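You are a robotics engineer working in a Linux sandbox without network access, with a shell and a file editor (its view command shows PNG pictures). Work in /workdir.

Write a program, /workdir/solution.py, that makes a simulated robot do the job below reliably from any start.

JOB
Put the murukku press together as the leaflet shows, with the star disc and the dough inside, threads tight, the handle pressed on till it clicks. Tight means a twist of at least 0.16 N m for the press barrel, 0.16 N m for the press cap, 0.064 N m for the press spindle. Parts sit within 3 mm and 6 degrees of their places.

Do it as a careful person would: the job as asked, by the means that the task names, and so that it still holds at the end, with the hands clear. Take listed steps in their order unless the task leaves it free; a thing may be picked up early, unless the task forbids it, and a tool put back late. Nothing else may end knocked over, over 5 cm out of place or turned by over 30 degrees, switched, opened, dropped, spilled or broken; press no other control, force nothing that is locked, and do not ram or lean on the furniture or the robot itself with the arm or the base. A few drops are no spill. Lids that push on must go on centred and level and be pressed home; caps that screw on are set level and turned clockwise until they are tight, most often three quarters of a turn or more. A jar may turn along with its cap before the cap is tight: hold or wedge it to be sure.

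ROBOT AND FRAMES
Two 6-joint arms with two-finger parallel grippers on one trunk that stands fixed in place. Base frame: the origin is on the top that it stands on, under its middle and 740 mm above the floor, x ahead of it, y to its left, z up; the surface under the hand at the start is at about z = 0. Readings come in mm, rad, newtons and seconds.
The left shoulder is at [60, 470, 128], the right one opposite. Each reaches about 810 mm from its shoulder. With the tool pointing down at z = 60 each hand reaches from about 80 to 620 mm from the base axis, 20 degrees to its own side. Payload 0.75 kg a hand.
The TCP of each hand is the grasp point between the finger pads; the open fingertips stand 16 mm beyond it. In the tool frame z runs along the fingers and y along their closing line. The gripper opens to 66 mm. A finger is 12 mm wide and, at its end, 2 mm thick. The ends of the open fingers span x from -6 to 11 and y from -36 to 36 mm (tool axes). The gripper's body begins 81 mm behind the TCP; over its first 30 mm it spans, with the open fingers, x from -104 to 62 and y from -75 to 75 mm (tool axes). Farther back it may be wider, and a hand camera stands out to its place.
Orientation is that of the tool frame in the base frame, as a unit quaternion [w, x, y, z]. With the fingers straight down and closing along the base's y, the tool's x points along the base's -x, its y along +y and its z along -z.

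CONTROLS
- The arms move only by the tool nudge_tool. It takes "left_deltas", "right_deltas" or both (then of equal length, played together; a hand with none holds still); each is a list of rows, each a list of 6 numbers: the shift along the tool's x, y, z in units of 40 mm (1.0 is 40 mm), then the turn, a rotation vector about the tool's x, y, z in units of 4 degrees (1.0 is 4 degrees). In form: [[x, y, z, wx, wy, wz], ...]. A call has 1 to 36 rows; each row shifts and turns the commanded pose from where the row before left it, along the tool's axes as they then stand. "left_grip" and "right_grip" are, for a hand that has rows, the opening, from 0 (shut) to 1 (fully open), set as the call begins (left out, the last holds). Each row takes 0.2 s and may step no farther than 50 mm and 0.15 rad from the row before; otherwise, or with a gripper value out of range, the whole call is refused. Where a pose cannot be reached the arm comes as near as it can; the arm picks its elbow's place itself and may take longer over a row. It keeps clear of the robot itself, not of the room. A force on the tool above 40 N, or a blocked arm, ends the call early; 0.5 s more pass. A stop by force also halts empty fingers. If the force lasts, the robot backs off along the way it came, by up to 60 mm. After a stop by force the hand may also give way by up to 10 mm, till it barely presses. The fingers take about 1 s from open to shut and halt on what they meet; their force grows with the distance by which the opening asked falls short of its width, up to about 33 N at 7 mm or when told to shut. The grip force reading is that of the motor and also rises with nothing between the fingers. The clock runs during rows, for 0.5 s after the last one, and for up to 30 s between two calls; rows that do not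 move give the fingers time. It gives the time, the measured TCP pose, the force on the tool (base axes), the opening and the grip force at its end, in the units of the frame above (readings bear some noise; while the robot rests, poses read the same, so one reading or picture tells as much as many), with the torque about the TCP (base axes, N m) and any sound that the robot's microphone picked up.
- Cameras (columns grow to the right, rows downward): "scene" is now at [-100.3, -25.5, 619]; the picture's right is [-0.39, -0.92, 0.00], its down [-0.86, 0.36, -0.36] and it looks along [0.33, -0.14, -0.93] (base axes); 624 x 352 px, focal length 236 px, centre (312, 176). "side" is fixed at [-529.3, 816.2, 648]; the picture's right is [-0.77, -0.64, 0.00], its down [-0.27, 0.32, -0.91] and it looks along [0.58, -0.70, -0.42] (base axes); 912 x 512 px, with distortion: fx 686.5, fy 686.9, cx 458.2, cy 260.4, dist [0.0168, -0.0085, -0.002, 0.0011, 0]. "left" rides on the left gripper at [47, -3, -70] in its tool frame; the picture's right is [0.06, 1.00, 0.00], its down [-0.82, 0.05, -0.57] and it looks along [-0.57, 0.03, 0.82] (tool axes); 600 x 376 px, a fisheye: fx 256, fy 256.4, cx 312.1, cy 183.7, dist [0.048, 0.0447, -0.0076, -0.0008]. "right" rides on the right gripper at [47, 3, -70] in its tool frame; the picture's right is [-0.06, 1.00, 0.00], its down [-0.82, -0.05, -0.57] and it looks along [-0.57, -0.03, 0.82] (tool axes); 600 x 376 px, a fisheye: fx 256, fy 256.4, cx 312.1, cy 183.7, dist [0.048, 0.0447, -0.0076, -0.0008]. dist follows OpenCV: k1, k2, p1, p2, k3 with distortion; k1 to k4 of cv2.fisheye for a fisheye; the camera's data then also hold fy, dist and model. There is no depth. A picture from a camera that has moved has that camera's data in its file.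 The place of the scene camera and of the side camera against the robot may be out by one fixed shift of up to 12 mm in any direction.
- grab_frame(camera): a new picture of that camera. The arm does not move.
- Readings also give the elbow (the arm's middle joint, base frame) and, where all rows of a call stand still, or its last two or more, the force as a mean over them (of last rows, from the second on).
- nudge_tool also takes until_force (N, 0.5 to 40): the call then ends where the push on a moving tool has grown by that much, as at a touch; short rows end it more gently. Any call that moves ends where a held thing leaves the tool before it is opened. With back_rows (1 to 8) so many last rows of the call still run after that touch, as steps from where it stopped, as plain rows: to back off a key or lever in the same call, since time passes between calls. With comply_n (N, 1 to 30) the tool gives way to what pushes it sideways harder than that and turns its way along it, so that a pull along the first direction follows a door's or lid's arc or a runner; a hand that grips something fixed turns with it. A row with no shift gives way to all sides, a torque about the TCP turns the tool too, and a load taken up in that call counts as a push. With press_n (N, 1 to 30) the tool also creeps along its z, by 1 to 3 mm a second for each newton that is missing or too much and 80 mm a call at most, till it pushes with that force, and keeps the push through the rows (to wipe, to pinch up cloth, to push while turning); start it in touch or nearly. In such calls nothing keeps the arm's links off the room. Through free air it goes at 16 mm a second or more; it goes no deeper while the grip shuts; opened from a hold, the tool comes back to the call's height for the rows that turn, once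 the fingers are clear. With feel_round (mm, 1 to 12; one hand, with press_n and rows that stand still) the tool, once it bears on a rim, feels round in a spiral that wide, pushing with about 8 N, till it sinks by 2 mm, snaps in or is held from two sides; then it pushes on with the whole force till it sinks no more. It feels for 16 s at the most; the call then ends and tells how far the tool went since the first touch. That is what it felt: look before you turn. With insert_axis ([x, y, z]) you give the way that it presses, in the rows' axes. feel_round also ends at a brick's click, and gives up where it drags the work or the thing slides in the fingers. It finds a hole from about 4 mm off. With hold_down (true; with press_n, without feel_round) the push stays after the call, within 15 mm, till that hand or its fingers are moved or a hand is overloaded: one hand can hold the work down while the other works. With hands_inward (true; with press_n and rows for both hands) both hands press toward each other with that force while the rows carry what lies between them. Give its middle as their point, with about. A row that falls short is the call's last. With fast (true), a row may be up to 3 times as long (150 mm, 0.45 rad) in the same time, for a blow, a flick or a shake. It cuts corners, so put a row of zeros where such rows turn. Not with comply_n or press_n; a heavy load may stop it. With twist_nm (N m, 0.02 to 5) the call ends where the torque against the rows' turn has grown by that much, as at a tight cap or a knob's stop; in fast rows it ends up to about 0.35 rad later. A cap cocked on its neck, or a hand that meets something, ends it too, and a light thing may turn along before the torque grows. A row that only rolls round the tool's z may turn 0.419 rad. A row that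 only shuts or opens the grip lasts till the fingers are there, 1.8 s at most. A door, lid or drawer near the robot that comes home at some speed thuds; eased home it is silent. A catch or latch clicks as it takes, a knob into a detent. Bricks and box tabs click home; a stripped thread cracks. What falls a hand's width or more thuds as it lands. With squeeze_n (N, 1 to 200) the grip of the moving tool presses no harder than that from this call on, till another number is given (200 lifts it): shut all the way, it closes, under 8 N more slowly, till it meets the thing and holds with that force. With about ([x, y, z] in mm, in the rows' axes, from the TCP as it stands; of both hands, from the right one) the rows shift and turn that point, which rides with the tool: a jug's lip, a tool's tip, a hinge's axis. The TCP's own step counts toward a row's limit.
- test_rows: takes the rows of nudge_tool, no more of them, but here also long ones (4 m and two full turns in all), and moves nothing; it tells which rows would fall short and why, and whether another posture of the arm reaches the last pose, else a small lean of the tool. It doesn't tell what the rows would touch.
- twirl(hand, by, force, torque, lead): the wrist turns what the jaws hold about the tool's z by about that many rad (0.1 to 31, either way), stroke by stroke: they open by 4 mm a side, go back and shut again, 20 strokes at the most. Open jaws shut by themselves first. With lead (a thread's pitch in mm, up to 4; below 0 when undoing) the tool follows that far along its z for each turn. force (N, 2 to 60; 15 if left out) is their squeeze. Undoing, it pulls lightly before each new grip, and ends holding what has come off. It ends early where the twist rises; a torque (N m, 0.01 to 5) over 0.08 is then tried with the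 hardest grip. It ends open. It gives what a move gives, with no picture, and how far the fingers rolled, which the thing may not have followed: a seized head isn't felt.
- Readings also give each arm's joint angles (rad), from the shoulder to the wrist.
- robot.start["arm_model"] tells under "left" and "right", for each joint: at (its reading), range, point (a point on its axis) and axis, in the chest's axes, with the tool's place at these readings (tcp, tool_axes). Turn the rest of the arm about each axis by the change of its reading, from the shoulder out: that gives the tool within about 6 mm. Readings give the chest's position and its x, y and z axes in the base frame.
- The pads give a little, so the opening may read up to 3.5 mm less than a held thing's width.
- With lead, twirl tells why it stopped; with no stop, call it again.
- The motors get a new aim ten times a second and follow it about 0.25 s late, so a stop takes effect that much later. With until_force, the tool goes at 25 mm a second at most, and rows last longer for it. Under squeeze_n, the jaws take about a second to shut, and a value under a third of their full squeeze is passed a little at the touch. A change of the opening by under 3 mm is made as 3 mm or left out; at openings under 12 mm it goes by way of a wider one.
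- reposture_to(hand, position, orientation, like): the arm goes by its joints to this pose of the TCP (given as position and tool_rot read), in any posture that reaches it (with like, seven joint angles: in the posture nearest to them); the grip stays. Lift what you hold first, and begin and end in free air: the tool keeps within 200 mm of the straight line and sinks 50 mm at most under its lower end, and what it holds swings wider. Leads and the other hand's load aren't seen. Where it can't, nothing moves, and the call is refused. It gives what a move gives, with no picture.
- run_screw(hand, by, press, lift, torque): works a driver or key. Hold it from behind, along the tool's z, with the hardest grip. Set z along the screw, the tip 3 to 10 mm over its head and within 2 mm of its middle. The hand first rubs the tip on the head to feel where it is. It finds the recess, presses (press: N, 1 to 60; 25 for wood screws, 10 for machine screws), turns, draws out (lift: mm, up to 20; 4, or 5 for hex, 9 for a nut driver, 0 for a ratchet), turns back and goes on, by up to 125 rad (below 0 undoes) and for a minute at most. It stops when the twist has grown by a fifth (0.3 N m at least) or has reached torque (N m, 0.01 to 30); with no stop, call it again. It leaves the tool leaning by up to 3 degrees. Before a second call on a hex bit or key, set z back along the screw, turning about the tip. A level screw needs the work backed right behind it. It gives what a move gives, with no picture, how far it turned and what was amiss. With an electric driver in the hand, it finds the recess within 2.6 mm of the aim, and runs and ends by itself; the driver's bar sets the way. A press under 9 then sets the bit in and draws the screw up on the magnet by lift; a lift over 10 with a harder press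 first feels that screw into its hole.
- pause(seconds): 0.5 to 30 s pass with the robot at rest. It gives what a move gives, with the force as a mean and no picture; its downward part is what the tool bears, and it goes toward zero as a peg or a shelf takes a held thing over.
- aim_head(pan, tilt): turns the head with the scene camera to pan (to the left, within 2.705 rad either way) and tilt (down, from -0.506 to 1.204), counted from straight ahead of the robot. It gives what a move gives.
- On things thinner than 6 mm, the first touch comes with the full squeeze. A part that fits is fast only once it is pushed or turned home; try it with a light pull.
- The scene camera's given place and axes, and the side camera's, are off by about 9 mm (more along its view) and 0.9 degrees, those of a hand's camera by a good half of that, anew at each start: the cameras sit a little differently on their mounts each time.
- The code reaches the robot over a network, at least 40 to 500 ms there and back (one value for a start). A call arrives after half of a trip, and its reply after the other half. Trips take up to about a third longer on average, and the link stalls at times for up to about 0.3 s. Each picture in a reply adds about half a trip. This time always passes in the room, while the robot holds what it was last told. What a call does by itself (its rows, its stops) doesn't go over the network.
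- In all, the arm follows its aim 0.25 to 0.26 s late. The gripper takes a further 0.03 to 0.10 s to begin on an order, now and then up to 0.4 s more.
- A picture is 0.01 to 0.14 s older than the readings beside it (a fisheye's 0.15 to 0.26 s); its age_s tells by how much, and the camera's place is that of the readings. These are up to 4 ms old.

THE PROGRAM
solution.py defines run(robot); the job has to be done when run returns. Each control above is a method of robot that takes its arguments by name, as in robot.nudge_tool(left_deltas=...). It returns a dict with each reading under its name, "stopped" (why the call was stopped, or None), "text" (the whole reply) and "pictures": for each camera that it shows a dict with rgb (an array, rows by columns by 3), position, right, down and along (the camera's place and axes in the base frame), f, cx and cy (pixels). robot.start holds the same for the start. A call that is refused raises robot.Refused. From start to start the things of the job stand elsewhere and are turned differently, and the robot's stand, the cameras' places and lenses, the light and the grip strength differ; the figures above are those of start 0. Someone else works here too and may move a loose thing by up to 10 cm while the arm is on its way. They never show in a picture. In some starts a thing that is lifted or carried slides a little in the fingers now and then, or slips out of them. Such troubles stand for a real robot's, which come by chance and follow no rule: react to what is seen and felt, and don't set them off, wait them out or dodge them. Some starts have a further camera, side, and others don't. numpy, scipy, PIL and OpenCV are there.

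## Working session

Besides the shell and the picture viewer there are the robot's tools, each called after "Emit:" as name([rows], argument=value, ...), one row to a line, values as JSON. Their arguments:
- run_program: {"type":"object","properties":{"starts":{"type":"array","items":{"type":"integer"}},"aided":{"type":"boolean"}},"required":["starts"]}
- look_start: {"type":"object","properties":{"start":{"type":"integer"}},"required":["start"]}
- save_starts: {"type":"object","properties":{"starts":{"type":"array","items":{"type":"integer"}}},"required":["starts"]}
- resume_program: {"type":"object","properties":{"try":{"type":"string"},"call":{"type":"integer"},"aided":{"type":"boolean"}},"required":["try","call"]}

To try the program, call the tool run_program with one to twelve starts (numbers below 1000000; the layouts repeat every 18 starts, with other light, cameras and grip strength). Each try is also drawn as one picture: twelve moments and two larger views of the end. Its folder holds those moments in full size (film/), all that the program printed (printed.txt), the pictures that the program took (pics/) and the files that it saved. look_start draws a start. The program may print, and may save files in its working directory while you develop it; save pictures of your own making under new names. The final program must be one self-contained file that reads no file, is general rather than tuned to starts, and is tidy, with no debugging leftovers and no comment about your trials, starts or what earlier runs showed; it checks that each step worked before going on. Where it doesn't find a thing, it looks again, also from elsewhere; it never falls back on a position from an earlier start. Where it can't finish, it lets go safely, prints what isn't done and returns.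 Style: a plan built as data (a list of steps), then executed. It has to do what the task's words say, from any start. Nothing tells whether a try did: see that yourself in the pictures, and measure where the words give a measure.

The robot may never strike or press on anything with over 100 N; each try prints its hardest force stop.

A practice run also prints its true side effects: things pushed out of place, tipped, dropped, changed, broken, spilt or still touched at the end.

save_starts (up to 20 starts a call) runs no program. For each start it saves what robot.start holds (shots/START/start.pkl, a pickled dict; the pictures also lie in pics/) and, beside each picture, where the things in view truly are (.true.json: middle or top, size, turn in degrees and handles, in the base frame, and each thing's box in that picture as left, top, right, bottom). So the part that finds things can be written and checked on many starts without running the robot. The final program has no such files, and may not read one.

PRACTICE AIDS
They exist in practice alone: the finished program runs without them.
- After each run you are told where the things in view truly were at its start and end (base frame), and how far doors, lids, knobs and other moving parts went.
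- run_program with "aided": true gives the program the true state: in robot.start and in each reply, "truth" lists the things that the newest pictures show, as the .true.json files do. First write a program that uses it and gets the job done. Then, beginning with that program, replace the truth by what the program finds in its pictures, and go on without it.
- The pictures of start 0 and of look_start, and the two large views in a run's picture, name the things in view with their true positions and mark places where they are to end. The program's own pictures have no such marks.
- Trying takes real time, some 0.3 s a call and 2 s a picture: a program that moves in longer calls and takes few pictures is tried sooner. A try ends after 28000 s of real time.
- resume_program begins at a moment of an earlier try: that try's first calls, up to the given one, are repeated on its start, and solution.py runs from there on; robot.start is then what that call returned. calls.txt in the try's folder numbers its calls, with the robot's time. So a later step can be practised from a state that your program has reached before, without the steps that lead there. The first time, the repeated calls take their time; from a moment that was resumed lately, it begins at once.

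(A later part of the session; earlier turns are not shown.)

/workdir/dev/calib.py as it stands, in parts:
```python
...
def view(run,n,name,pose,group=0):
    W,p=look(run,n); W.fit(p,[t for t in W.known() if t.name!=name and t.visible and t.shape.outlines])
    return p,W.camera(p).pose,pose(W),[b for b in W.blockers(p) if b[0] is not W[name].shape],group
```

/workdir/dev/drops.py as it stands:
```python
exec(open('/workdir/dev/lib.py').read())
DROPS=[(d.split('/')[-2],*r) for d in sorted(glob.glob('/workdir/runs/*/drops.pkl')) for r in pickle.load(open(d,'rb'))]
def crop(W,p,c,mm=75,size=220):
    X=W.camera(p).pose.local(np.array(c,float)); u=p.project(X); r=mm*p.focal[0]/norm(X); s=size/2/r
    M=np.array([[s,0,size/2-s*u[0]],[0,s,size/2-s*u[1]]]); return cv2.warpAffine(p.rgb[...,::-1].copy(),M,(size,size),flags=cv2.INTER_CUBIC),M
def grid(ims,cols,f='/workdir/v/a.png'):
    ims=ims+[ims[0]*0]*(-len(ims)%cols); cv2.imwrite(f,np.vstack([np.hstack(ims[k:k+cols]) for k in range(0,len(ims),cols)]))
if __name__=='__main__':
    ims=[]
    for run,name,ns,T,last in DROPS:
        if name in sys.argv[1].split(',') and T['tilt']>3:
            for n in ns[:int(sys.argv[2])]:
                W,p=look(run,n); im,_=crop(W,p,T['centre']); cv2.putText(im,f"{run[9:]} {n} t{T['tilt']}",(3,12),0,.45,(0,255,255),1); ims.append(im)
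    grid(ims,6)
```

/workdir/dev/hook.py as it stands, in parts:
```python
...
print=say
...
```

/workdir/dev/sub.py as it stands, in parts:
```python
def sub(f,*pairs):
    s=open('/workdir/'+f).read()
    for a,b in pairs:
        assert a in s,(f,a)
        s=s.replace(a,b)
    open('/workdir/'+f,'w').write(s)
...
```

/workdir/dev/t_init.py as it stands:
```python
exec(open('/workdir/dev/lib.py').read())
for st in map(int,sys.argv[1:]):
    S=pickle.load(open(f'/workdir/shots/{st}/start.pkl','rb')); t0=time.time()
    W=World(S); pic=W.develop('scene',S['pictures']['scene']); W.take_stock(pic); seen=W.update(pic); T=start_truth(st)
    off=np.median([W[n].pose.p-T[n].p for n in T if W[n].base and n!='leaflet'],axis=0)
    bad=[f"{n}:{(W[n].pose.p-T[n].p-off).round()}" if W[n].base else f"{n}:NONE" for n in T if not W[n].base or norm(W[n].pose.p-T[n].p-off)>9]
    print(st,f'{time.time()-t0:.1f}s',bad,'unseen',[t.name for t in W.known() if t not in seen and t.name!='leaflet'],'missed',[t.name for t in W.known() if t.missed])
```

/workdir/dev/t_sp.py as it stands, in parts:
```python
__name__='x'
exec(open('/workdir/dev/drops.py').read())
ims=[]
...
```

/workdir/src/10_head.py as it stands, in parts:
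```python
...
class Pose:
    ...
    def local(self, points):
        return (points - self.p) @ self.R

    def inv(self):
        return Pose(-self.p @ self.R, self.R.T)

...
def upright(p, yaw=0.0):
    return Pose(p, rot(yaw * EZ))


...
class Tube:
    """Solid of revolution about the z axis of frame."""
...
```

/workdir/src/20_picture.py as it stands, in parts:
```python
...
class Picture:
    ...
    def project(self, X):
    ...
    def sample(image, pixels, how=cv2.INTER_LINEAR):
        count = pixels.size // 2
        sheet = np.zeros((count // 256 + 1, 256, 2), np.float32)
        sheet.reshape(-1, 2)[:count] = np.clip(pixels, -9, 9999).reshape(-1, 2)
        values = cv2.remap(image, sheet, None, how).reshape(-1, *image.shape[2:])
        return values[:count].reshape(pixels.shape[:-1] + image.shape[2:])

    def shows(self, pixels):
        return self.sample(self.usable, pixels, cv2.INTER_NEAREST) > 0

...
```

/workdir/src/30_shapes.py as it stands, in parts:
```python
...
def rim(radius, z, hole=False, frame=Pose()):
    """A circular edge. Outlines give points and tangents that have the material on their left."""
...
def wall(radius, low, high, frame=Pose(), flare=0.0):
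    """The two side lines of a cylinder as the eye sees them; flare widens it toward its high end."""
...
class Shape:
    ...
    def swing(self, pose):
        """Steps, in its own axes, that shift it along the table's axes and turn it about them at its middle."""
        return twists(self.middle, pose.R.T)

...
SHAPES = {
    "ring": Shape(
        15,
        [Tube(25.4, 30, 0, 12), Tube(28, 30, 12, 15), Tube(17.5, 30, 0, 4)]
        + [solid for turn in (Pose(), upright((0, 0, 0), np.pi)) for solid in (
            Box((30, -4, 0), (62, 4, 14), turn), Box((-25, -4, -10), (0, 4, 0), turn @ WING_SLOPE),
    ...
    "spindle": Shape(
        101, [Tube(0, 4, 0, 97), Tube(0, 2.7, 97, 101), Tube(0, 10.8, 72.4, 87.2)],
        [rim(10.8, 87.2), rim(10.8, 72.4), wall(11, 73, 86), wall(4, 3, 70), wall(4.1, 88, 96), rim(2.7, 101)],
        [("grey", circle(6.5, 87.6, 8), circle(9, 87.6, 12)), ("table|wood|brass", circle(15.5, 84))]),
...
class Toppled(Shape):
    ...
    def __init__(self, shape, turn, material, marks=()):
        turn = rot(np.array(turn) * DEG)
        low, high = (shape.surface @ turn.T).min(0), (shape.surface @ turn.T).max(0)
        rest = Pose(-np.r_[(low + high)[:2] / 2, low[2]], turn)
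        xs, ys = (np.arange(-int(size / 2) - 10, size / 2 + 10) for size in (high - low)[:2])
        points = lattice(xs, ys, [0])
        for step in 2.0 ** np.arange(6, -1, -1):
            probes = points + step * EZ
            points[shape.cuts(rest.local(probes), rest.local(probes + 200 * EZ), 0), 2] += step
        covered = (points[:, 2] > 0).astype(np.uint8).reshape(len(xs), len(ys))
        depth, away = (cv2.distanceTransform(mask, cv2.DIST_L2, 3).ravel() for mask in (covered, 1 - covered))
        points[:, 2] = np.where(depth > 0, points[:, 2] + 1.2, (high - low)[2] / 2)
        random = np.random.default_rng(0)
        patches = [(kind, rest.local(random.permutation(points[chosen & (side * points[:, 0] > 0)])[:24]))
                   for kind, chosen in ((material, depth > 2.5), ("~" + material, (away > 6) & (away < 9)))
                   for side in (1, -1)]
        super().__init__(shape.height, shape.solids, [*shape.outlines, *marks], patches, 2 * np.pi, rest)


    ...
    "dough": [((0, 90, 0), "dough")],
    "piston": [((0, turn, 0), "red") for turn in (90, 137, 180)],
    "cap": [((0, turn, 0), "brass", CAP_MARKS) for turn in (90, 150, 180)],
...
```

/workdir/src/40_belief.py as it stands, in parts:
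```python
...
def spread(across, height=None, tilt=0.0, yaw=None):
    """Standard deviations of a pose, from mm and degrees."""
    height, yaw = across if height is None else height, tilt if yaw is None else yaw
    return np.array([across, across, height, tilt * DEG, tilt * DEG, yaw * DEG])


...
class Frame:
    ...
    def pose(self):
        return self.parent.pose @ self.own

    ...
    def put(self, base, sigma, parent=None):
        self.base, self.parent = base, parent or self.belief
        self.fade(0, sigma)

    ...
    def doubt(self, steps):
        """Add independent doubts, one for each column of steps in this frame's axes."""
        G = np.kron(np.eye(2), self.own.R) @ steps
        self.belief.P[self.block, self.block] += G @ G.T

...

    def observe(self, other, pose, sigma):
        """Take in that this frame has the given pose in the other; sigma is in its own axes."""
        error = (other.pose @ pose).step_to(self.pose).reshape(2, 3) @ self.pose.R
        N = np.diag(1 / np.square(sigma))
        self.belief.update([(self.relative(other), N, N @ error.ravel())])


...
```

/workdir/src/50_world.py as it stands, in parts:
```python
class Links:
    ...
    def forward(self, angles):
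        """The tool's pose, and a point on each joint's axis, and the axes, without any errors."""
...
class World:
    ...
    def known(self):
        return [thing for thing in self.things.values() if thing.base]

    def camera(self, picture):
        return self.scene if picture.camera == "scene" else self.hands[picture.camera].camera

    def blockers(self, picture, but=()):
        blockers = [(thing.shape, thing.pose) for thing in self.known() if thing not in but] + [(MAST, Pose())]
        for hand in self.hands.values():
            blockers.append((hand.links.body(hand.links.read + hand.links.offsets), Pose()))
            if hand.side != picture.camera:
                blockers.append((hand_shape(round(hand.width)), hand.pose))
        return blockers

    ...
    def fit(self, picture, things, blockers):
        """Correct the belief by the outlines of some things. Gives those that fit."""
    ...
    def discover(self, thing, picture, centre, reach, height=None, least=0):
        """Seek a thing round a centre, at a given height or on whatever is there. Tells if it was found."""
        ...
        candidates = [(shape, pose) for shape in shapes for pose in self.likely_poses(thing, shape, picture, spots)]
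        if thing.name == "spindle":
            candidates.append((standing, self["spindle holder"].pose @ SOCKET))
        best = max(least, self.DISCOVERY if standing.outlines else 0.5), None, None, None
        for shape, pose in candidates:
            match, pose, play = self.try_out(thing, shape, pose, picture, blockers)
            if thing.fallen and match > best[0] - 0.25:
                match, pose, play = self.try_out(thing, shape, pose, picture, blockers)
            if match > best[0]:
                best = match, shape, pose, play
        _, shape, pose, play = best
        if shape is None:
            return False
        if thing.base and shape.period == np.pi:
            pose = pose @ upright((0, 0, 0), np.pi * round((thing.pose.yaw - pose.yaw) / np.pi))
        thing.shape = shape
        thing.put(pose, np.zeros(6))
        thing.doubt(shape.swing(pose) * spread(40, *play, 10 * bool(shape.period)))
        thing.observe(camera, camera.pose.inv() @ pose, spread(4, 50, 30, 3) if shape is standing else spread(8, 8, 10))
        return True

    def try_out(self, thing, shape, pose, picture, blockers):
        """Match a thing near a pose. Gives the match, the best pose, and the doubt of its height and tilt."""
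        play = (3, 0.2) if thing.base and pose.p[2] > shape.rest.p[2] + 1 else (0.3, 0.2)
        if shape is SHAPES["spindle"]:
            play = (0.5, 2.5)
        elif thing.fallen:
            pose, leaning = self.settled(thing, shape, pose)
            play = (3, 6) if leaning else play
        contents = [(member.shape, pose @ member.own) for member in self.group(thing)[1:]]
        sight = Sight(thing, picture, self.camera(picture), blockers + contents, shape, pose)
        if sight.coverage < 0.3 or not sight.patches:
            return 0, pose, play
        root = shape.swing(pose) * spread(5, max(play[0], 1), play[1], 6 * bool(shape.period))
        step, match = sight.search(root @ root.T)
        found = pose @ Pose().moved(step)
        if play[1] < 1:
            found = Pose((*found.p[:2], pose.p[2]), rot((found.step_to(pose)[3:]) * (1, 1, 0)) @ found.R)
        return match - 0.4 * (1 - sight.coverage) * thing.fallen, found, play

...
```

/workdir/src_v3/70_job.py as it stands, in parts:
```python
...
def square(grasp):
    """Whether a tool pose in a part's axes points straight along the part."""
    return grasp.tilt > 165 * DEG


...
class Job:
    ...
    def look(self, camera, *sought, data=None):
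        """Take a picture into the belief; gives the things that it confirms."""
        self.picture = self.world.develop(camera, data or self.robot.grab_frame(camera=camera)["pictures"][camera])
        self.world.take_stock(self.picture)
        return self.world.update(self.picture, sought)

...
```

View /workdir/v/a.png

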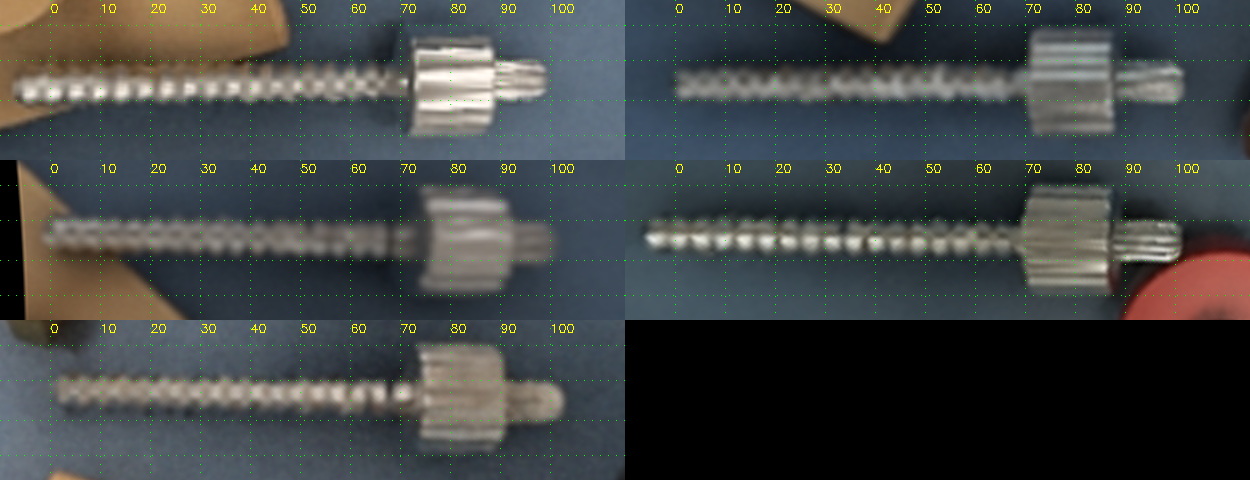

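```bash
cd /workdir && python3 - <<'E'
exec(open('dev/sub.py').read())
sub('src/30_shapes.py',("[Tube(0, 4, 0, 97), Tube(0, 2.7, 97, 101), Tube(0, 10.8, 72.4, 87.2)]","[Tube(0, 3.3, 0, 72.4), Tube(0, 10.8, 72.4, 87.2), Tube(0, 4, 87.2, 97), Tube(0, 2.7, 97, 101)]"),
("wall(4, 3, 70), wall(4.1, 88, 96), rim(2.7, 101)],","wall(3.3, 3, 70), wall(4.1, 88, 96), rim(2.7, 101),\n         rim(3.1, -0.1)],"),
("for turn in (90, 137, 180)]","for turn in (90, 137)]"),
("(material, depth > 2.5)","(material, depth > 2)"))
sub('src/50_world.py',("play = (3, 6) if leaning else play","play = (2.5, 5) if leaning else play"),
("            if match > best[0]:\n                best = match, shape, pose, play","            match -= 0.04 * (shape is not standing)\n            if match > best[0]:\n                best = match, shape, pose, play"))
E
OMP_NUM_THREADS=1 python3 dev/t_sp.py;  OMP_NUM_THREADS=1 python3 dev/t_fall.py spindle -t | cut -c1-250
```

```text
027_start0 (array([-1.6,  6. , -6.7]), np.float64(87.06196387190542)) True 0.615983 [-1.5  5.4 -6.4] 86.32324674148379 95
027_start11 (array([ 2.7,  2.2, -0.7]), np.float64(85.00159912850809)) True 0.7406019 [ 2.9  2.  -0.7] 84.97217003518566 84
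027_start3 (array([ 0.9, -2.2, -2.1]), np.float64(90.87809585986152)) True 0.5348931 [ 0.7 -2.5 -0.6] 90.07373277332422 94
027_start8 (array([ 1.5,  2. , -3.4]), np.float64(85.62835723448923)) True 0.5492435 [ 1.7  1.1 -0.7] 82.15110012154449 84
027_start9 (array([ 1.9,  2.5, -0.7]), np.float64(85.00062593503323)) True 0.44490343 [ 1.4  2.  -0.6] 84.98337106572816 84
0 spindle T95 ok e21,42 t3  | NO e21,42 t3 85:1.47c10*/1.47c10* | ok e6,-6 t87 85:1.48c10*/1.45c10* 3s
11 spindle T84 ok e22,39 t6  | ok e1,-1 t85 85:1.65c10*/1.64c10* | ok e1,-1 t85 85:1.60c10*/1.60c10* 3s
3 spindle T94 ok e32,35 t6  | ok e3,-1 t91 85:1.58c10*/1.57c10* | ok e4,-1 t90 85:1.53c10*/1.53c10* 3s
8 spindle T84 NO e162,42 t0  | ok e1,-3 t84 85:1.58c10*/1.57c10* | ok e1,-1 t82 85:1.54c10*/1.54c10* 3s
9 spindle T84 ok e28,46 t3  | ok e1,-1 t80 85:1.61c10*/1.53c10* | ok e1,-1 t85 85:1.47c10*/1.47c10* 3s
```

```bash
cd /workdir && python3 - <<'E'
exec(open('dev/sub.py').read())
sub('src/40_belief.py',('''    def observe(self, other, pose, sigma):
        """Take in that this frame has the given pose in the other; sigma is in its own axes."""''','''    def observe(self, other, pose, steps):
        """Take in that this frame has the given pose in the other, but for doubts given as for doubt."""'''),
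("N = np.diag(1 / np.square(sigma))","N = np.linalg.inv(steps @ steps.T)"))
sub('src/50_world.py',("spread(4, 50, 30, 3) if shape is standing else spread(8, 8, 10))","shape.swing(pose) * spread(3, 50, 30, 2))"))
E
grep -n "observe(" src/*.py; OMP_NUM_THREADS=1 python3 dev/t_fall.py spindle,barrel,dough,disc -t | sed -E 's/c[0-9]+//g; s#/[0-9.]+\*?##g' & OMP_NUM_THREADS=1 python3 dev/t_init.py 0 1 2 3 4 5 6 7 8 9 10 11 12 13 14 15 16 17 | cut -c1-150 > /tmp/init.txt; wait; cat /tmp/init.txt
```

```text
src/40_belief.py:92:    def observe(self, other, pose, steps):
src/50_world.py:329:        thing.observe(camera, camera.pose.inv() @ pose, shape.swing(pose) * spread(3, 50, 30, 2))
0 spindle T95 ok e21,42 t3  | NO e21,42 t3 85:1.47* | ok e6,-6 t86 85:1.48* 3s
0 barrel T82 ok e9,-1 t88 90:1.35* | ok e3,-3 t97 0:1.20,90:1.32* | ok e3,-3 t97 90:1.33* 4s
0 disc T22 ok e3,-7 t19 0:1.72*,70:1.42 | ok e4,-2 t23 0:1.86*,70:1.68* | ok e4,-0 t23 0:1.85*,70:1.51* 3s
11 spindle T84 ok e22,39 t6  | ok e1,-1 t85 85:1.65* | ok e1,-1 t85 85:1.60* 2s
11 dough T90 ok e2,-1 t90 0:1.35*,90:1.71* | ok e2,-1 t90 90:1.73* | ok e2,-1 t88 90:1.73* 4s
11 barrel T90 ok e1,-1 t90 0:1.22,90:1.41* | ok e1,-0 t90 0:1.13,90:1.53* | ok e1,-0 t90 0:1.20,90:1.50* 4s
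11 disc T16 ok e3,-2 t22 0:1.65*,70:1.62 | ok e3,5 t26 0:1.82*,70:1.69* | ok e2,0 t16 0:1.80*,70:1.32* 3s
3 spindle T94 ok e32,35 t6  | ok e3,-1 t91 85:1.58* | ok e4,-1 t90 85:1.53* 3s
5 dough T90 ok e3,-1 t90 0:1.16*,90:1.67* | ok e1,-1 t90 90:1.67* | ok e1,-1 t90 90:1.62* 4s
5 barrel T90 ok e2,1 t92 0:1.12,90:1.26* | ok e2,-1 t89 90:1.27* | ok e3,4 t94 90:1.29* 4s
8 spindle T84 NO e162,42 t0  | ok e1,-3 t84 85:1.58* | ok e1,-1 t82 85:1.54* 3s
8 barrel T90 ok e2,0 t93 90:1.42* | ok e1,-0 t90 90:1.36* | ok e1,-3 t93 90:1.35* 4s
8 disc T73 ok e103,-4 t78 0:1.28,70:1.42 | ok e137,-14 t14 0:1.34,70:1.25 | ok e136,-11 t8 0:1.27,70:1.14 3s
9 spindle T84 ok e28,46 t3  | ok e1,-1 t80 85:1.61* | ok e2,-1 t85 85:1.47* 2s
9 barrel T90 ok e2,1 t90 90:1.40* | ok e2,-0 t90 90:1.31* | ok e2,-2 t91 90:1.34* 4s
0 6.5s ['leaflet:[-14.   9.   0.]'] unseen [] missed []
1 6.0s ['leaflet:[-11.   4.   0.]'] unseen [] missed []
2 6.3s ['leaflet:[-18.  -6.   0.]'] unseen [] missed []
3 6.2s ['leaflet:[-22.   1.  -0.]'] unseen [] missed []
4 6.1s ['leaflet:[-18.  -4.   0.]'] unseen [] missed []
5 6.2s ['dough:[ -1. -10.   0.]', 'leaflet:[-17.   5.   0.]', 'saucer:[-1. -9. -0.]'] unseen [] missed []
6 6.5s ['leaflet:[-16.  -3.  -0.]'] unseen [] missed []
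7 6.3s ['leaflet:[-20.   0.   0.]'] unseen [] missed []
8 7.0s ['leaflet:[-14.  21.   0.]'] unseen [] missed []
9 6.7s ['leaflet:[-16.  -5.   0.]'] unseen [] missed []
10 6.4s ['disc:[ 4. -8.  0.]', 'dough:[ -9. -15.   0.]', 'saucer:[ -7. -14.  -0.]'] unseen [] missed []
11 6.8s ['leaflet:[-16.   0.   0.]'] unseen [] missed []
12 6.9s ['leaflet:[-16.   3.  -0.]'] unseen [] missed []
13 6.5s ['leaflet:[-11.   2.   0.]'] unseen [] missed []
14 6.6s ['leaflet:[-19.   2.  -0.]'] unseen [] missed []
15 6.1s ['leaflet:[-11.   5.   0.]'] unseen [] missed []
16 6.7s ['leaflet:[-16.  -3.  -0.]'] unseen [] missed []
17 6.1s ['leaflet:[-15.   6.   0.]'] unseen [] missed []
```

```bash
cd /workdir && cat > dev/t_end.py <<'E'
__name__='x'
exec(open('/workdir/dev/drops.py').read())
W,p=look('027_start0',59); L=W.hands['right'].links
for q in (np.zeros(6)+[0,0,1.5,0,0,0],np.array([0.3,.1,1.5,.7,1.2,0.3])):
    tool,pts,ax=L.forward(q); print(pts.round(1).tolist(),ax.round(2).tolist(),tool.local(pts[4]),tool.R[:,2])
def grooves(p,view,zs):
    e=view.inv().p; a=np.arctan2(e[1],e[0])+np.linspace(-0.9,0.9,25)
    o=[]
    for z0 in zs:
        z=z0+np.arange(-5,5.1,0.5); X=np.stack(np.broadcast_arrays(25.3*np.cos(a)[:,None],25.3*np.sin(a)[:,None],z[None]),-1)
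        u=p.project(view@X); g=p.sample(p.colour[...,2].copy(),u); ok=p.shows(u).all(1)
        d=abs(g[:,6:]+g[:,:-6]-2*g[:,3:-3])[ok]; o.append(d.mean(0).max() if ok.any() else np.nan)
    return np.array(o)
for run,name,ns,T,last in DROPS:
    if name!='barrel' or T['tilt']<50: continue
    for n in ns:
        W,p=look(run,n); t=W[name]; t.shape=SHAPES[name]; t.put(upright(np.r_[T['centre'][:2],0]),spread(6,6,3)); t.as_found=t.missed=t.fallen=True
        W.fit(p,[x for x in W.known() if x is not t and x.shape.outlines],W.blockers(p,[t])); W.discover(t,p,T['centre'],60)
        g=grooves(p,W.camera(p).pose.inv()@t.pose,(70.5,89.5,34.5,15.5))
        print(run,n,p.camera,t.pose.R[:2,2],(100*g).round(1))
E
OMP_NUM_THREADS=1 python3 dev/t_end.py
```

```text
[[59.9, -470.0, 80.1], [59.9, -470.0, 128.1], [119.4, -470.0, 428.1], [318.9, -470.0, 442.2], [418.7, -470.0, 449.3], [523.2, -470.0, 456.6]] [[0.0, 0.0, 1.0], [-0.0, 1.0, 0.0], [-0.0, 1.0, -0.0], [1.0, 0.0, 0.07], [-0.0, 1.0, 0.0], [1.0, 0.0, 0.07]] [  -0.2   -0.  -199.7] [1.  0.  0.1]
[[59.9, -470.0, 80.1], [59.9, -470.0, 128.1], [145.1, -443.6, 420.7], [336.1, -384.6, 414.8], [431.6, -355.0, 412.0], [447.1, -284.4, 336.2]] [[0.0, 0.0, 1.0], [-0.3, 0.96, 0.0], [-0.3, 0.96, -0.0], [0.95, 0.3, -0.03], [-0.21, 0.74, 0.64], [0.15, 0.67, -0.72]] [  -0.1   -0.  -199.7] [ 0.1  0.7 -0.7]
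027_start0 161 scene [0.6 0.8] [0.8 1.2 0.5 1.4]
027_start0 163 left [-0.5 -0.8] [ 0.8  0.8 12.2 10.3]
027_start0 165 left [-0.5 -0.9] [ 0.9  1.1 14.4 13.3]
027_start11 161 scene [ 0.3 -0.9] [2.1 2.4 1.3 0.8]
027_start11 163 left [ 0.3 -1. ] [8.7 4.6 0.6 1.6]
027_start11 165 left [ 0.3 -1. ] [12.8  4.4  1.6  1. ]
027_start5 151 scene [ 0.5 -0.9] [1.3 3.4 3.3 2.5]
027_start5 153 left [-0.5  0.9] [7.8 8.9 1.5 1.4]
027_start5 155 left [ 0.5 -0.8] [ 1.6  1.8 10.3 14.1]
027_start8 162 scene [-0.5  0.8] [3.6 2.7 1.  3.2]
027_start8 164 left [-0.5  0.8] [ 9.1 17.1  1.2  2.6]
027_start8 166 left [-0.5  0.8] [12.2 21.8  1.6  4. ]
027_start9 162 scene [-0.6 -0.8] [0.8 1.1 2.3 2.9]
027_start9 164 left [0.6 0.8] [22.8 21.   1.6  1.8]
027_start9 166 left [0.6 0.8] [28.4 24.3  1.9  2. ]
```

```bash
cd /workdir && ls && wc -l src/*.py dev/*.py && cat src/10_head.py src/20_picture.py
```

```text
build.py
dev
mont.py
pics
runs
sheet.py
shots
solution.py
src
src_v1
src_v2
src_v3
start0
v
   176 src/10_head.py
   154 src/20_picture.py
   268 src/30_shapes.py
   225 src/40_belief.py
   387 src/50_world.py
   267 src/60_arm.py
   691 src/70_job.py
    32 dev/base0.py
     7 dev/c_barrel.py
     9 dev/c_dough.py
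    10 dev/c_handle.py
    15 dev/c_handle0.py
     6 dev/c_spindle.py
    39 dev/calib.py
    29 dev/colours.py
    28 dev/d1.py
    14 dev/drops.py
    59 dev/e1.py
    27 dev/e2.py
    26 dev/e3.py
    67 dev/e4.py
    17 dev/e5.py
    12 dev/e6.py
    18 dev/e7.py
    71 dev/eng.py
    19 dev/errmodel.py
    21 dev/fing.py
    52 dev/fing2.py
    35 dev/fric.py
   109 dev/hook.py
    17 dev/joints.py
    25 dev/kin0.py
    48 dev/lib.py
    11 dev/mkworlds.py
   103 dev/posefit.py
    27 dev/prof.py
    25 dev/r1.py
    59 dev/r2.py
   110 dev/r3.py
    77 dev/shapeba.py
     3 dev/stack.py
    26 dev/stiff.py
     9 dev/sub.py
     5 dev/t1.py
    30 dev/t2.py
     7 dev/t3.py
     9 dev/t4.py
    16 dev/t_bar.py
    15 dev/t_disc.py
    20 dev/t_end.py
    34 dev/t_fall.py
    22 dev/t_grasp.py
     7 dev/t_init.py
     4 dev/t_lay.py
    20 dev/t_move.py
    13 dev/t_occ.py
    10 dev/t_reach.py
    19 dev/t_replay.py
     5 dev/t_room.py
    20 dev/t_sp.py
    34 dev/t_wedge.py
    29 dev/vis0.py
  3749 total
"""Assemble the murukku press: ring, star disc, barrel, dough, piston, cap, spindle, handle.

The joint readings are some degrees off, so one filter estimates the arms' errors, the cameras'
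mounts and the poses of all things from the outlines that the pictures show. The job itself is
the list PLAN at the end of this file. Units are mm, rad and N; z points up.
"""
import contextlib
import functools
import itertools
import typing

import cv2
import numpy as np
from scipy.linalg import block_diag
from scipy.optimize import linprog
from scipy.spatial.transform import Rotation

DEG = np.pi / 180
EX, EY, EZ = np.eye(3)
SIDE = {"left": 1, "right": -1}


class Failed(Exception):
    """A step did not work out."""


# ---------------------------------------------------------------------------------------------
# Geometry
# ---------------------------------------------------------------------------------------------

def rot(vector):
    return cv2.Rodrigues(np.array(vector, float).reshape(3, 1))[0]


def rotvec(matrix):
    return Rotation.from_matrix(matrix).as_rotvec()


def norm(v):
    return np.linalg.norm(v, axis=-1)


def unit(v):
    return v / (norm(v)[..., None] + 1e-12)


def wrap(angle, period=2 * np.pi):
    return (angle + period / 2) % period - period / 2


def heading(angle):
    return np.array([np.cos(angle), np.sin(angle), 0.0])


def ramp(x, zero, one):
    return np.clip((x - zero) / (one - zero), 0, 1)


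def twists(point, axes=np.eye(3)):
    """Twists (velocity at the origin, turn) of shifts along axes and turns about them at point."""
    return np.block([[axes, np.cross(point, axes.T).T], [np.zeros((3, 3)), axes]])


class Pose:
    def __init__(self, p=(0, 0, 0), R=np.eye(3)):
        self.p, self.R = np.array(p, float), R

    def __matmul__(self, other):
        if isinstance(other, Pose):
            return Pose(self.p + self.R @ other.p, self.R @ other.R)
        return np.asarray(other) @ self.R.T + self.p

    def local(self, points):
        return (points - self.p) @ self.R

    def inv(self):
        return Pose(-self.p @ self.R, self.R.T)

    def shifted(self, shift):
        return Pose(self.p + shift, self.R)

    def raised(self, dz):
        return self.shifted(dz * EZ)

    def moved(self, step):
        return Pose(self.p + step[:3], rot(step[3:]) @ self.R)

    def step_to(self, other):
        return np.r_[other.p - self.p, rotvec(other.R @ self.R.T)]

    @property
    def yaw(self):
        return np.arctan2(-self.R[0, 1], self.R[1, 1])

    @property
    def tilt(self):
        return np.arccos(np.clip(self.R[2, 2], -1, 1))


def lattice(xs, ys, zs):
    return np.stack(np.meshgrid(xs, ys, zs, indexing="ij"), -1).reshape(-1, 3).astype(float)


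def circle(radius, z, count=20):
    angle = (np.arange(count) + 0.3) * 2 * np.pi / count
    return np.c_[radius * np.cos(angle), radius * np.sin(angle), np.full(count, z)]


def spaced(low, high, pitch):
    return np.linspace(low, high, int(np.ceil((high - low) / pitch)) + 1)


def upright(p, yaw=0.0):
    return Pose(p, rot(yaw * EZ))


def hand_at(p, yaw, pitch=0.0):
    """Tool pose with the fingers down, its camera facing yaw, then pitched up toward yaw."""
    return Pose(p, rot(yaw * EZ) @ rot(-pitch * EY) @ np.diag([-1.0, 1.0, -1.0]))


def levelled(pose):
    """The tool pose nearest to this one that has both fingertips at one height."""
    fingers = pose.R[:, 2]
    return hand_at(pose.p, pose.yaw, np.arctan2(fingers @ heading(pose.yaw), -fingers[2]))


class Tube:
    """Solid of revolution about the z axis of frame."""

    def __init__(self, inner, outer, low, high, frame=Pose()):
        self.inner, self.outer, self.low, self.high, self.frame = inner, outer, low, high, frame
        self.top = frame.p[2] + high

    def cuts(self, a, b, skin=0.3):
        """Which of the segments a-b pass through the solid."""
        a = self.frame.local(a)
        d = self.frame.local(b) - a
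        dz = np.where(abs(d[:, 2]) < 1e-9, 1e-9, d[:, 2])
        ends = (self.low + skin - a[:, 2]) / dz, (self.high - skin - a[:, 2]) / dz
        t0, t1 = np.maximum(np.minimum(*ends), 0), np.minimum(np.maximum(*ends), 1)
        near = np.clip(-(a[:, :2] * d[:, :2]).sum(1) / ((d[:, :2] ** 2).sum(1) + 1e-9), t0, t1)
        r0, r1, least = (norm(a[:, :2] + d[:, :2] * t[:, None]) for t in (t0, t1, near))
        in_wall = np.maximum(r0, r1) > self.inner + skin if self.inner else True
        return (t1 > t0) & (least < self.outer - skin) & in_wall

    def distance(self, points):
        p = self.frame.local(points)
        out = np.c_[norm(p[:, :2]) - self.outer, np.maximum(self.low - p[:, 2], p[:, 2] - self.high)]
        return norm(np.maximum(out, 0)) + np.minimum(out.max(1), 0)

    def surface(self):
        count = max(6, int(self.outer / 2))
        return self.frame @ np.vstack([circle(self.outer, z, count) for z in spaced(self.low, self.high, 16)])


class Box:
    def __init__(self, low, high, frame=Pose()):
        self.low, self.high, self.frame = np.array(low, float), np.array(high, float), frame
        self.top = frame.p[2] + high[2]

    def cuts(self, a, b, skin=0.3):
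        a = self.frame.local(a)
        d = self.frame.local(b) - a
        d = np.where(abs(d) < 1e-9, 1e-9, d)
        ends = (self.low + skin - a) / d, (self.high - skin - a) / d
        return np.minimum(np.maximum(*ends).min(1), 1) > np.maximum(np.minimum(*ends).max(1), 0)

    def distance(self, points):
        p = self.frame.local(points)
        out = np.maximum(self.low - p, p - self.high)
        return norm(np.maximum(out, 0)) + np.minimum(out.max(1), 0)

    def surface(self):
        points = lattice(*[spaced(low, high, 18) for low, high in zip(self.low, self.high)])
        return self.frame @ points[((points == self.low) | (points == self.high)).any(1)]
# ---------------------------------------------------------------------------------------------
# Pictures
# ---------------------------------------------------------------------------------------------

def band(x, a, b, c, d):
    return ramp(x, a, b) * ramp(x, d, c)


# How well a pixel fits a material, from log(R/G), log(B/G) and log(G), each less the table's.
MATERIALS = {
    "table": lambda a, b, g: band(a, -0.2, -0.1, 0.1, 0.2) * ramp(b, -0.22, -0.1) * ramp(g, -1.0, -0.6),
    "brass": lambda a, b, g: band(a, 0.05, 0.15, 0.68, 0.82) * ramp(b, -0.5, -0.72),
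    "yellow": lambda a, b, g: band(a, 0.05, 0.15, 0.65, 0.78) * ramp(b, -0.65, -0.85),
    "red": lambda a, b, g: ramp(a, 0.6, 0.85) * ramp(b, -0.62, -0.45),
    "orange": lambda a, b, g: band(a, 0.5, 0.65, 1.0, 1.15) * ramp(b, -0.4, -0.55),
    "brown": lambda a, b, g: band(a, 0.5, 0.62, 1.05, 1.25) * ramp(g, 0.1, -0.15) * ramp(b, -0.9, -0.7),
    "wood": lambda a, b, g: band(a, 0.25, 0.35, 0.58, 0.7) * band(b, -0.9, -0.75, -0.4, -0.28),
    "dough": lambda a, b, g: band(a, 0.1, 0.2, 0.43, 0.53) * band(b, -0.8, -0.66, -0.42, -0.3),
    "grey": lambda a, b, g: (band(a, 0.06, 0.15, 0.32, 0.42) * band(b, -0.48, -0.36, -0.12, -0.04)
                             * ramp(g, -0.6, -0.25)),
    "steel": lambda a, b, g: band(a, 0.07, 0.13, 0.32, 0.4) * band(b, -0.42, -0.34, -0.11, -0.05) * ramp(g, -1.2, -0.8),
    "white": lambda a, b, g: band(a, 0.06, 0.15, 0.34, 0.42) * ramp(b, -0.45, -0.36) * ramp(g, 0.2, 0.4),
    "dark": lambda a, b, g: ramp(g, -0.3, -0.8) * ramp(a, 0.5, 0.35),
    "lit": lambda a, b, g: ramp(g, -0.75, -0.35),
    "bright": lambda a, b, g: ramp(g, -0.1, 0.3),
    "cool": lambda a, b, g: ramp(b, -0.5, -0.35) * ramp(a, 0.5, 0.38),
}


class Picture:
    """One camera frame: its lens, its colours and its edges. Points are in the camera's axes."""

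    def __init__(self, camera, data, table_colour=None):
        self.camera, self.rgb = camera, data["rgb"]
        self.height, self.width = self.rgb.shape[:2]
        self.lens = np.array(data["dist"]) if data.get("model") == "fisheye" else None
        self.focal = np.array([data["f"], data.get("fy", data["f"])])
        self.centre = np.array([data["cx"], data["cy"]])
        axes = np.stack([data["right"], data["down"], data["along"]], 1)
        self.given = Pose(data["position"], Rotation.from_matrix(axes).as_matrix())
        image = self.rgb.astype(np.float32)
        r, g, b = np.moveaxis(cv2.GaussianBlur(image, (0, 0), 0.7), 2, 0)
        self.tones = np.dstack([(r + g + b) / 3, r - b, g - (r + b) / 2])
        colour = np.dstack([np.log((r + 4) / (g + 4)), np.log((b + 4) / (g + 4)), np.log(g + 4)])
        self.table_colour = self._table_colour(colour, table_colour)
        self.colour = colour - self.table_colour
        self.maps = {}
        self.usable = np.zeros((self.height, self.width), np.uint8)
        self.usable[3:-3, 3:-3] = 1
        if self.lens is not None:
            rows, columns = np.indices(self.usable.shape)
            self.usable[np.hypot(columns - self.centre[0], rows - self.centre[1]) > 285] = 0

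    @staticmethod
    def _table_colour(colour, earlier):
        """The table top is the bluest large surface; it serves as the white balance."""
        pixels = colour[::3, ::3].reshape(-1, 3)
        pixels = pixels[pixels[:, 2] > 3.8]
        blueness = pixels[:, 1] - pixels[:, 0]
        level = np.percentile(blueness, 95) if len(pixels) else 0
        if level < 0.12:
            return np.float32([-0.19, 0.15, 4.6]) if earlier is None else earlier
        return np.median(pixels[abs(blueness - level + 0.03) < 0.08], axis=0)

    def material(self, name):
        """How well each pixel fits one of the materials in "a|b", or none of those in "~a|b"."""
        if name.startswith("~"):
            return 1 - self.material(name[1:])
        if name not in self.maps:
            channels = np.moveaxis(self.colour, 2, 0)
            fits = [MATERIALS[m](*channels) for m in name.split("|")]
            self.maps[name] = np.max(fits, axis=0).astype(np.float32)
        return self.maps[name]

    def over_table(self, pixels):
        top = cv2.morphologyEx((self.material("table") > 0.7).astype(np.uint8), cv2.MORPH_OPEN, np.ones((7, 7)))
        if top.any():
            cv2.fillConvexPoly(top, cv2.convexHull(cv2.findNonZero(top)), 1)
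        return self.sample(top & self.usable, pixels, cv2.INTER_NEAREST) > 0

    def grain(self, blur):
        """The direction of the edges, as cosine and sine of twice the normal's angle."""
        if blur not in self.maps:
            dy, dx = np.gradient(self.tones, axis=(0, 1))
            grain = np.dstack([(dx * dx - dy * dy).sum(2), (2 * dx * dy).sum(2)])
            grain = cv2.GaussianBlur(grain / (norm(grain)[..., None] + 25), (0, 0), blur)
            self.maps[blur] = grain * max(1, blur / 2)
        return self.maps[blur]

    def _bend(self, angle):
        k, square = self.lens, angle * angle
        return angle * (1 + square * (k[0] + square * (k[1] + square * (k[2] + square * k[3]))))

    def project(self, X):
        if self.lens is None:
            scale = 1 / np.maximum(X[..., 2], 1e-3)
        else:
            off = np.hypot(X[..., 0], X[..., 1]) + 1e-9
            angle = np.arctan2(off, X[..., 2])
            scale = (self._bend(np.minimum(angle, 1.4)) + np.maximum(angle - 1.4, 0)) / off
        return self.centre + self.focal * X[..., :2] * scale[..., None]

    def ray(self, pixels):
        x = (np.asarray(pixels, float) - self.centre) / self.focal
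        if self.lens is None:
            return unit(np.concatenate([x, np.ones_like(x[..., :1])], -1))
        angles = np.linspace(0, 1.4, 400)
        angle = np.interp(norm(x), self._bend(angles), angles)[..., None]
        return np.concatenate([unit(x) * np.sin(angle), np.cos(angle)], -1)

    @staticmethod
    def sample(image, pixels, how=cv2.INTER_LINEAR):
        count = pixels.size // 2
        sheet = np.zeros((count // 256 + 1, 256, 2), np.float32)
        sheet.reshape(-1, 2)[:count] = np.clip(pixels, -9, 9999).reshape(-1, 2)
        values = cv2.remap(image, sheet, None, how).reshape(-1, *image.shape[2:])
        return values[:count].reshape(pixels.shape[:-1] + image.shape[2:])

    def shows(self, pixels):
        return self.sample(self.usable, pixels, cv2.INTER_NEAREST) > 0

    def blank(self, outline):
        """Leave out what lies within a closed outline."""
        mask = np.zeros_like(self.usable)
        cv2.fillPoly(mask, [np.round(np.clip(self.project(outline), -3000, 3000)).astype(np.int32)], 1)
        self.usable[cv2.dilate(mask, np.ones((7, 7), np.uint8)) > 0] = 0

    def across(self, X, T):
        """Pixels of the points X, and the tangents T and outward normals as they show there."""
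        at = self.project(X)
        along = unit(self.project(X + 0.05 * T) - at)
        return at, along, np.stack([-along[..., 1], along[..., 0]], -1)

    def edges(self, X, T, reach):
        """Seek an edge across each outline point; give its plane through the lens and a weight."""
        at, along, out = self.across(X, T)
        steps = np.arange(-reach - 1, reach + 1.01, 0.5)
        grid = (at[:, None, None] + out[:, None, None] * steps[:, None, None]
                + along[:, None, None] * np.array([[-1.0], [0.0], [1.0]]))
        tones = self.sample(self.tones, grid).mean(2)
        slope, steps = norm(tones[:, 2:] - tones[:, :-2]), steps[1:-1]
        middle = slope[:, 1:-1]
        peaks = (middle >= slope[:, 2:]) & (middle > slope[:, :-2])
        merit = peaks * np.sqrt(middle) * np.exp(-(steps[1:-1] / reach) ** 2)
        i, k = np.arange(len(X)), merit.argmax(1) + 1
        before, top, after = slope[i, k - 1], slope[i, k], slope[i, k + 1]
        offset = steps[k] + np.clip(0.25 * (before - after) / np.minimum(before - 2 * top + after, -1e-6),
                                    -0.5, 0.5)
        edge = at + out * offset[:, None]
        ray = self.ray(edge)
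        planes = unit(np.cross(ray, self.ray(edge + 0.5 * along)))
        return planes, ramp(top, 2, 9) * (merit.max(1) > 0)
```

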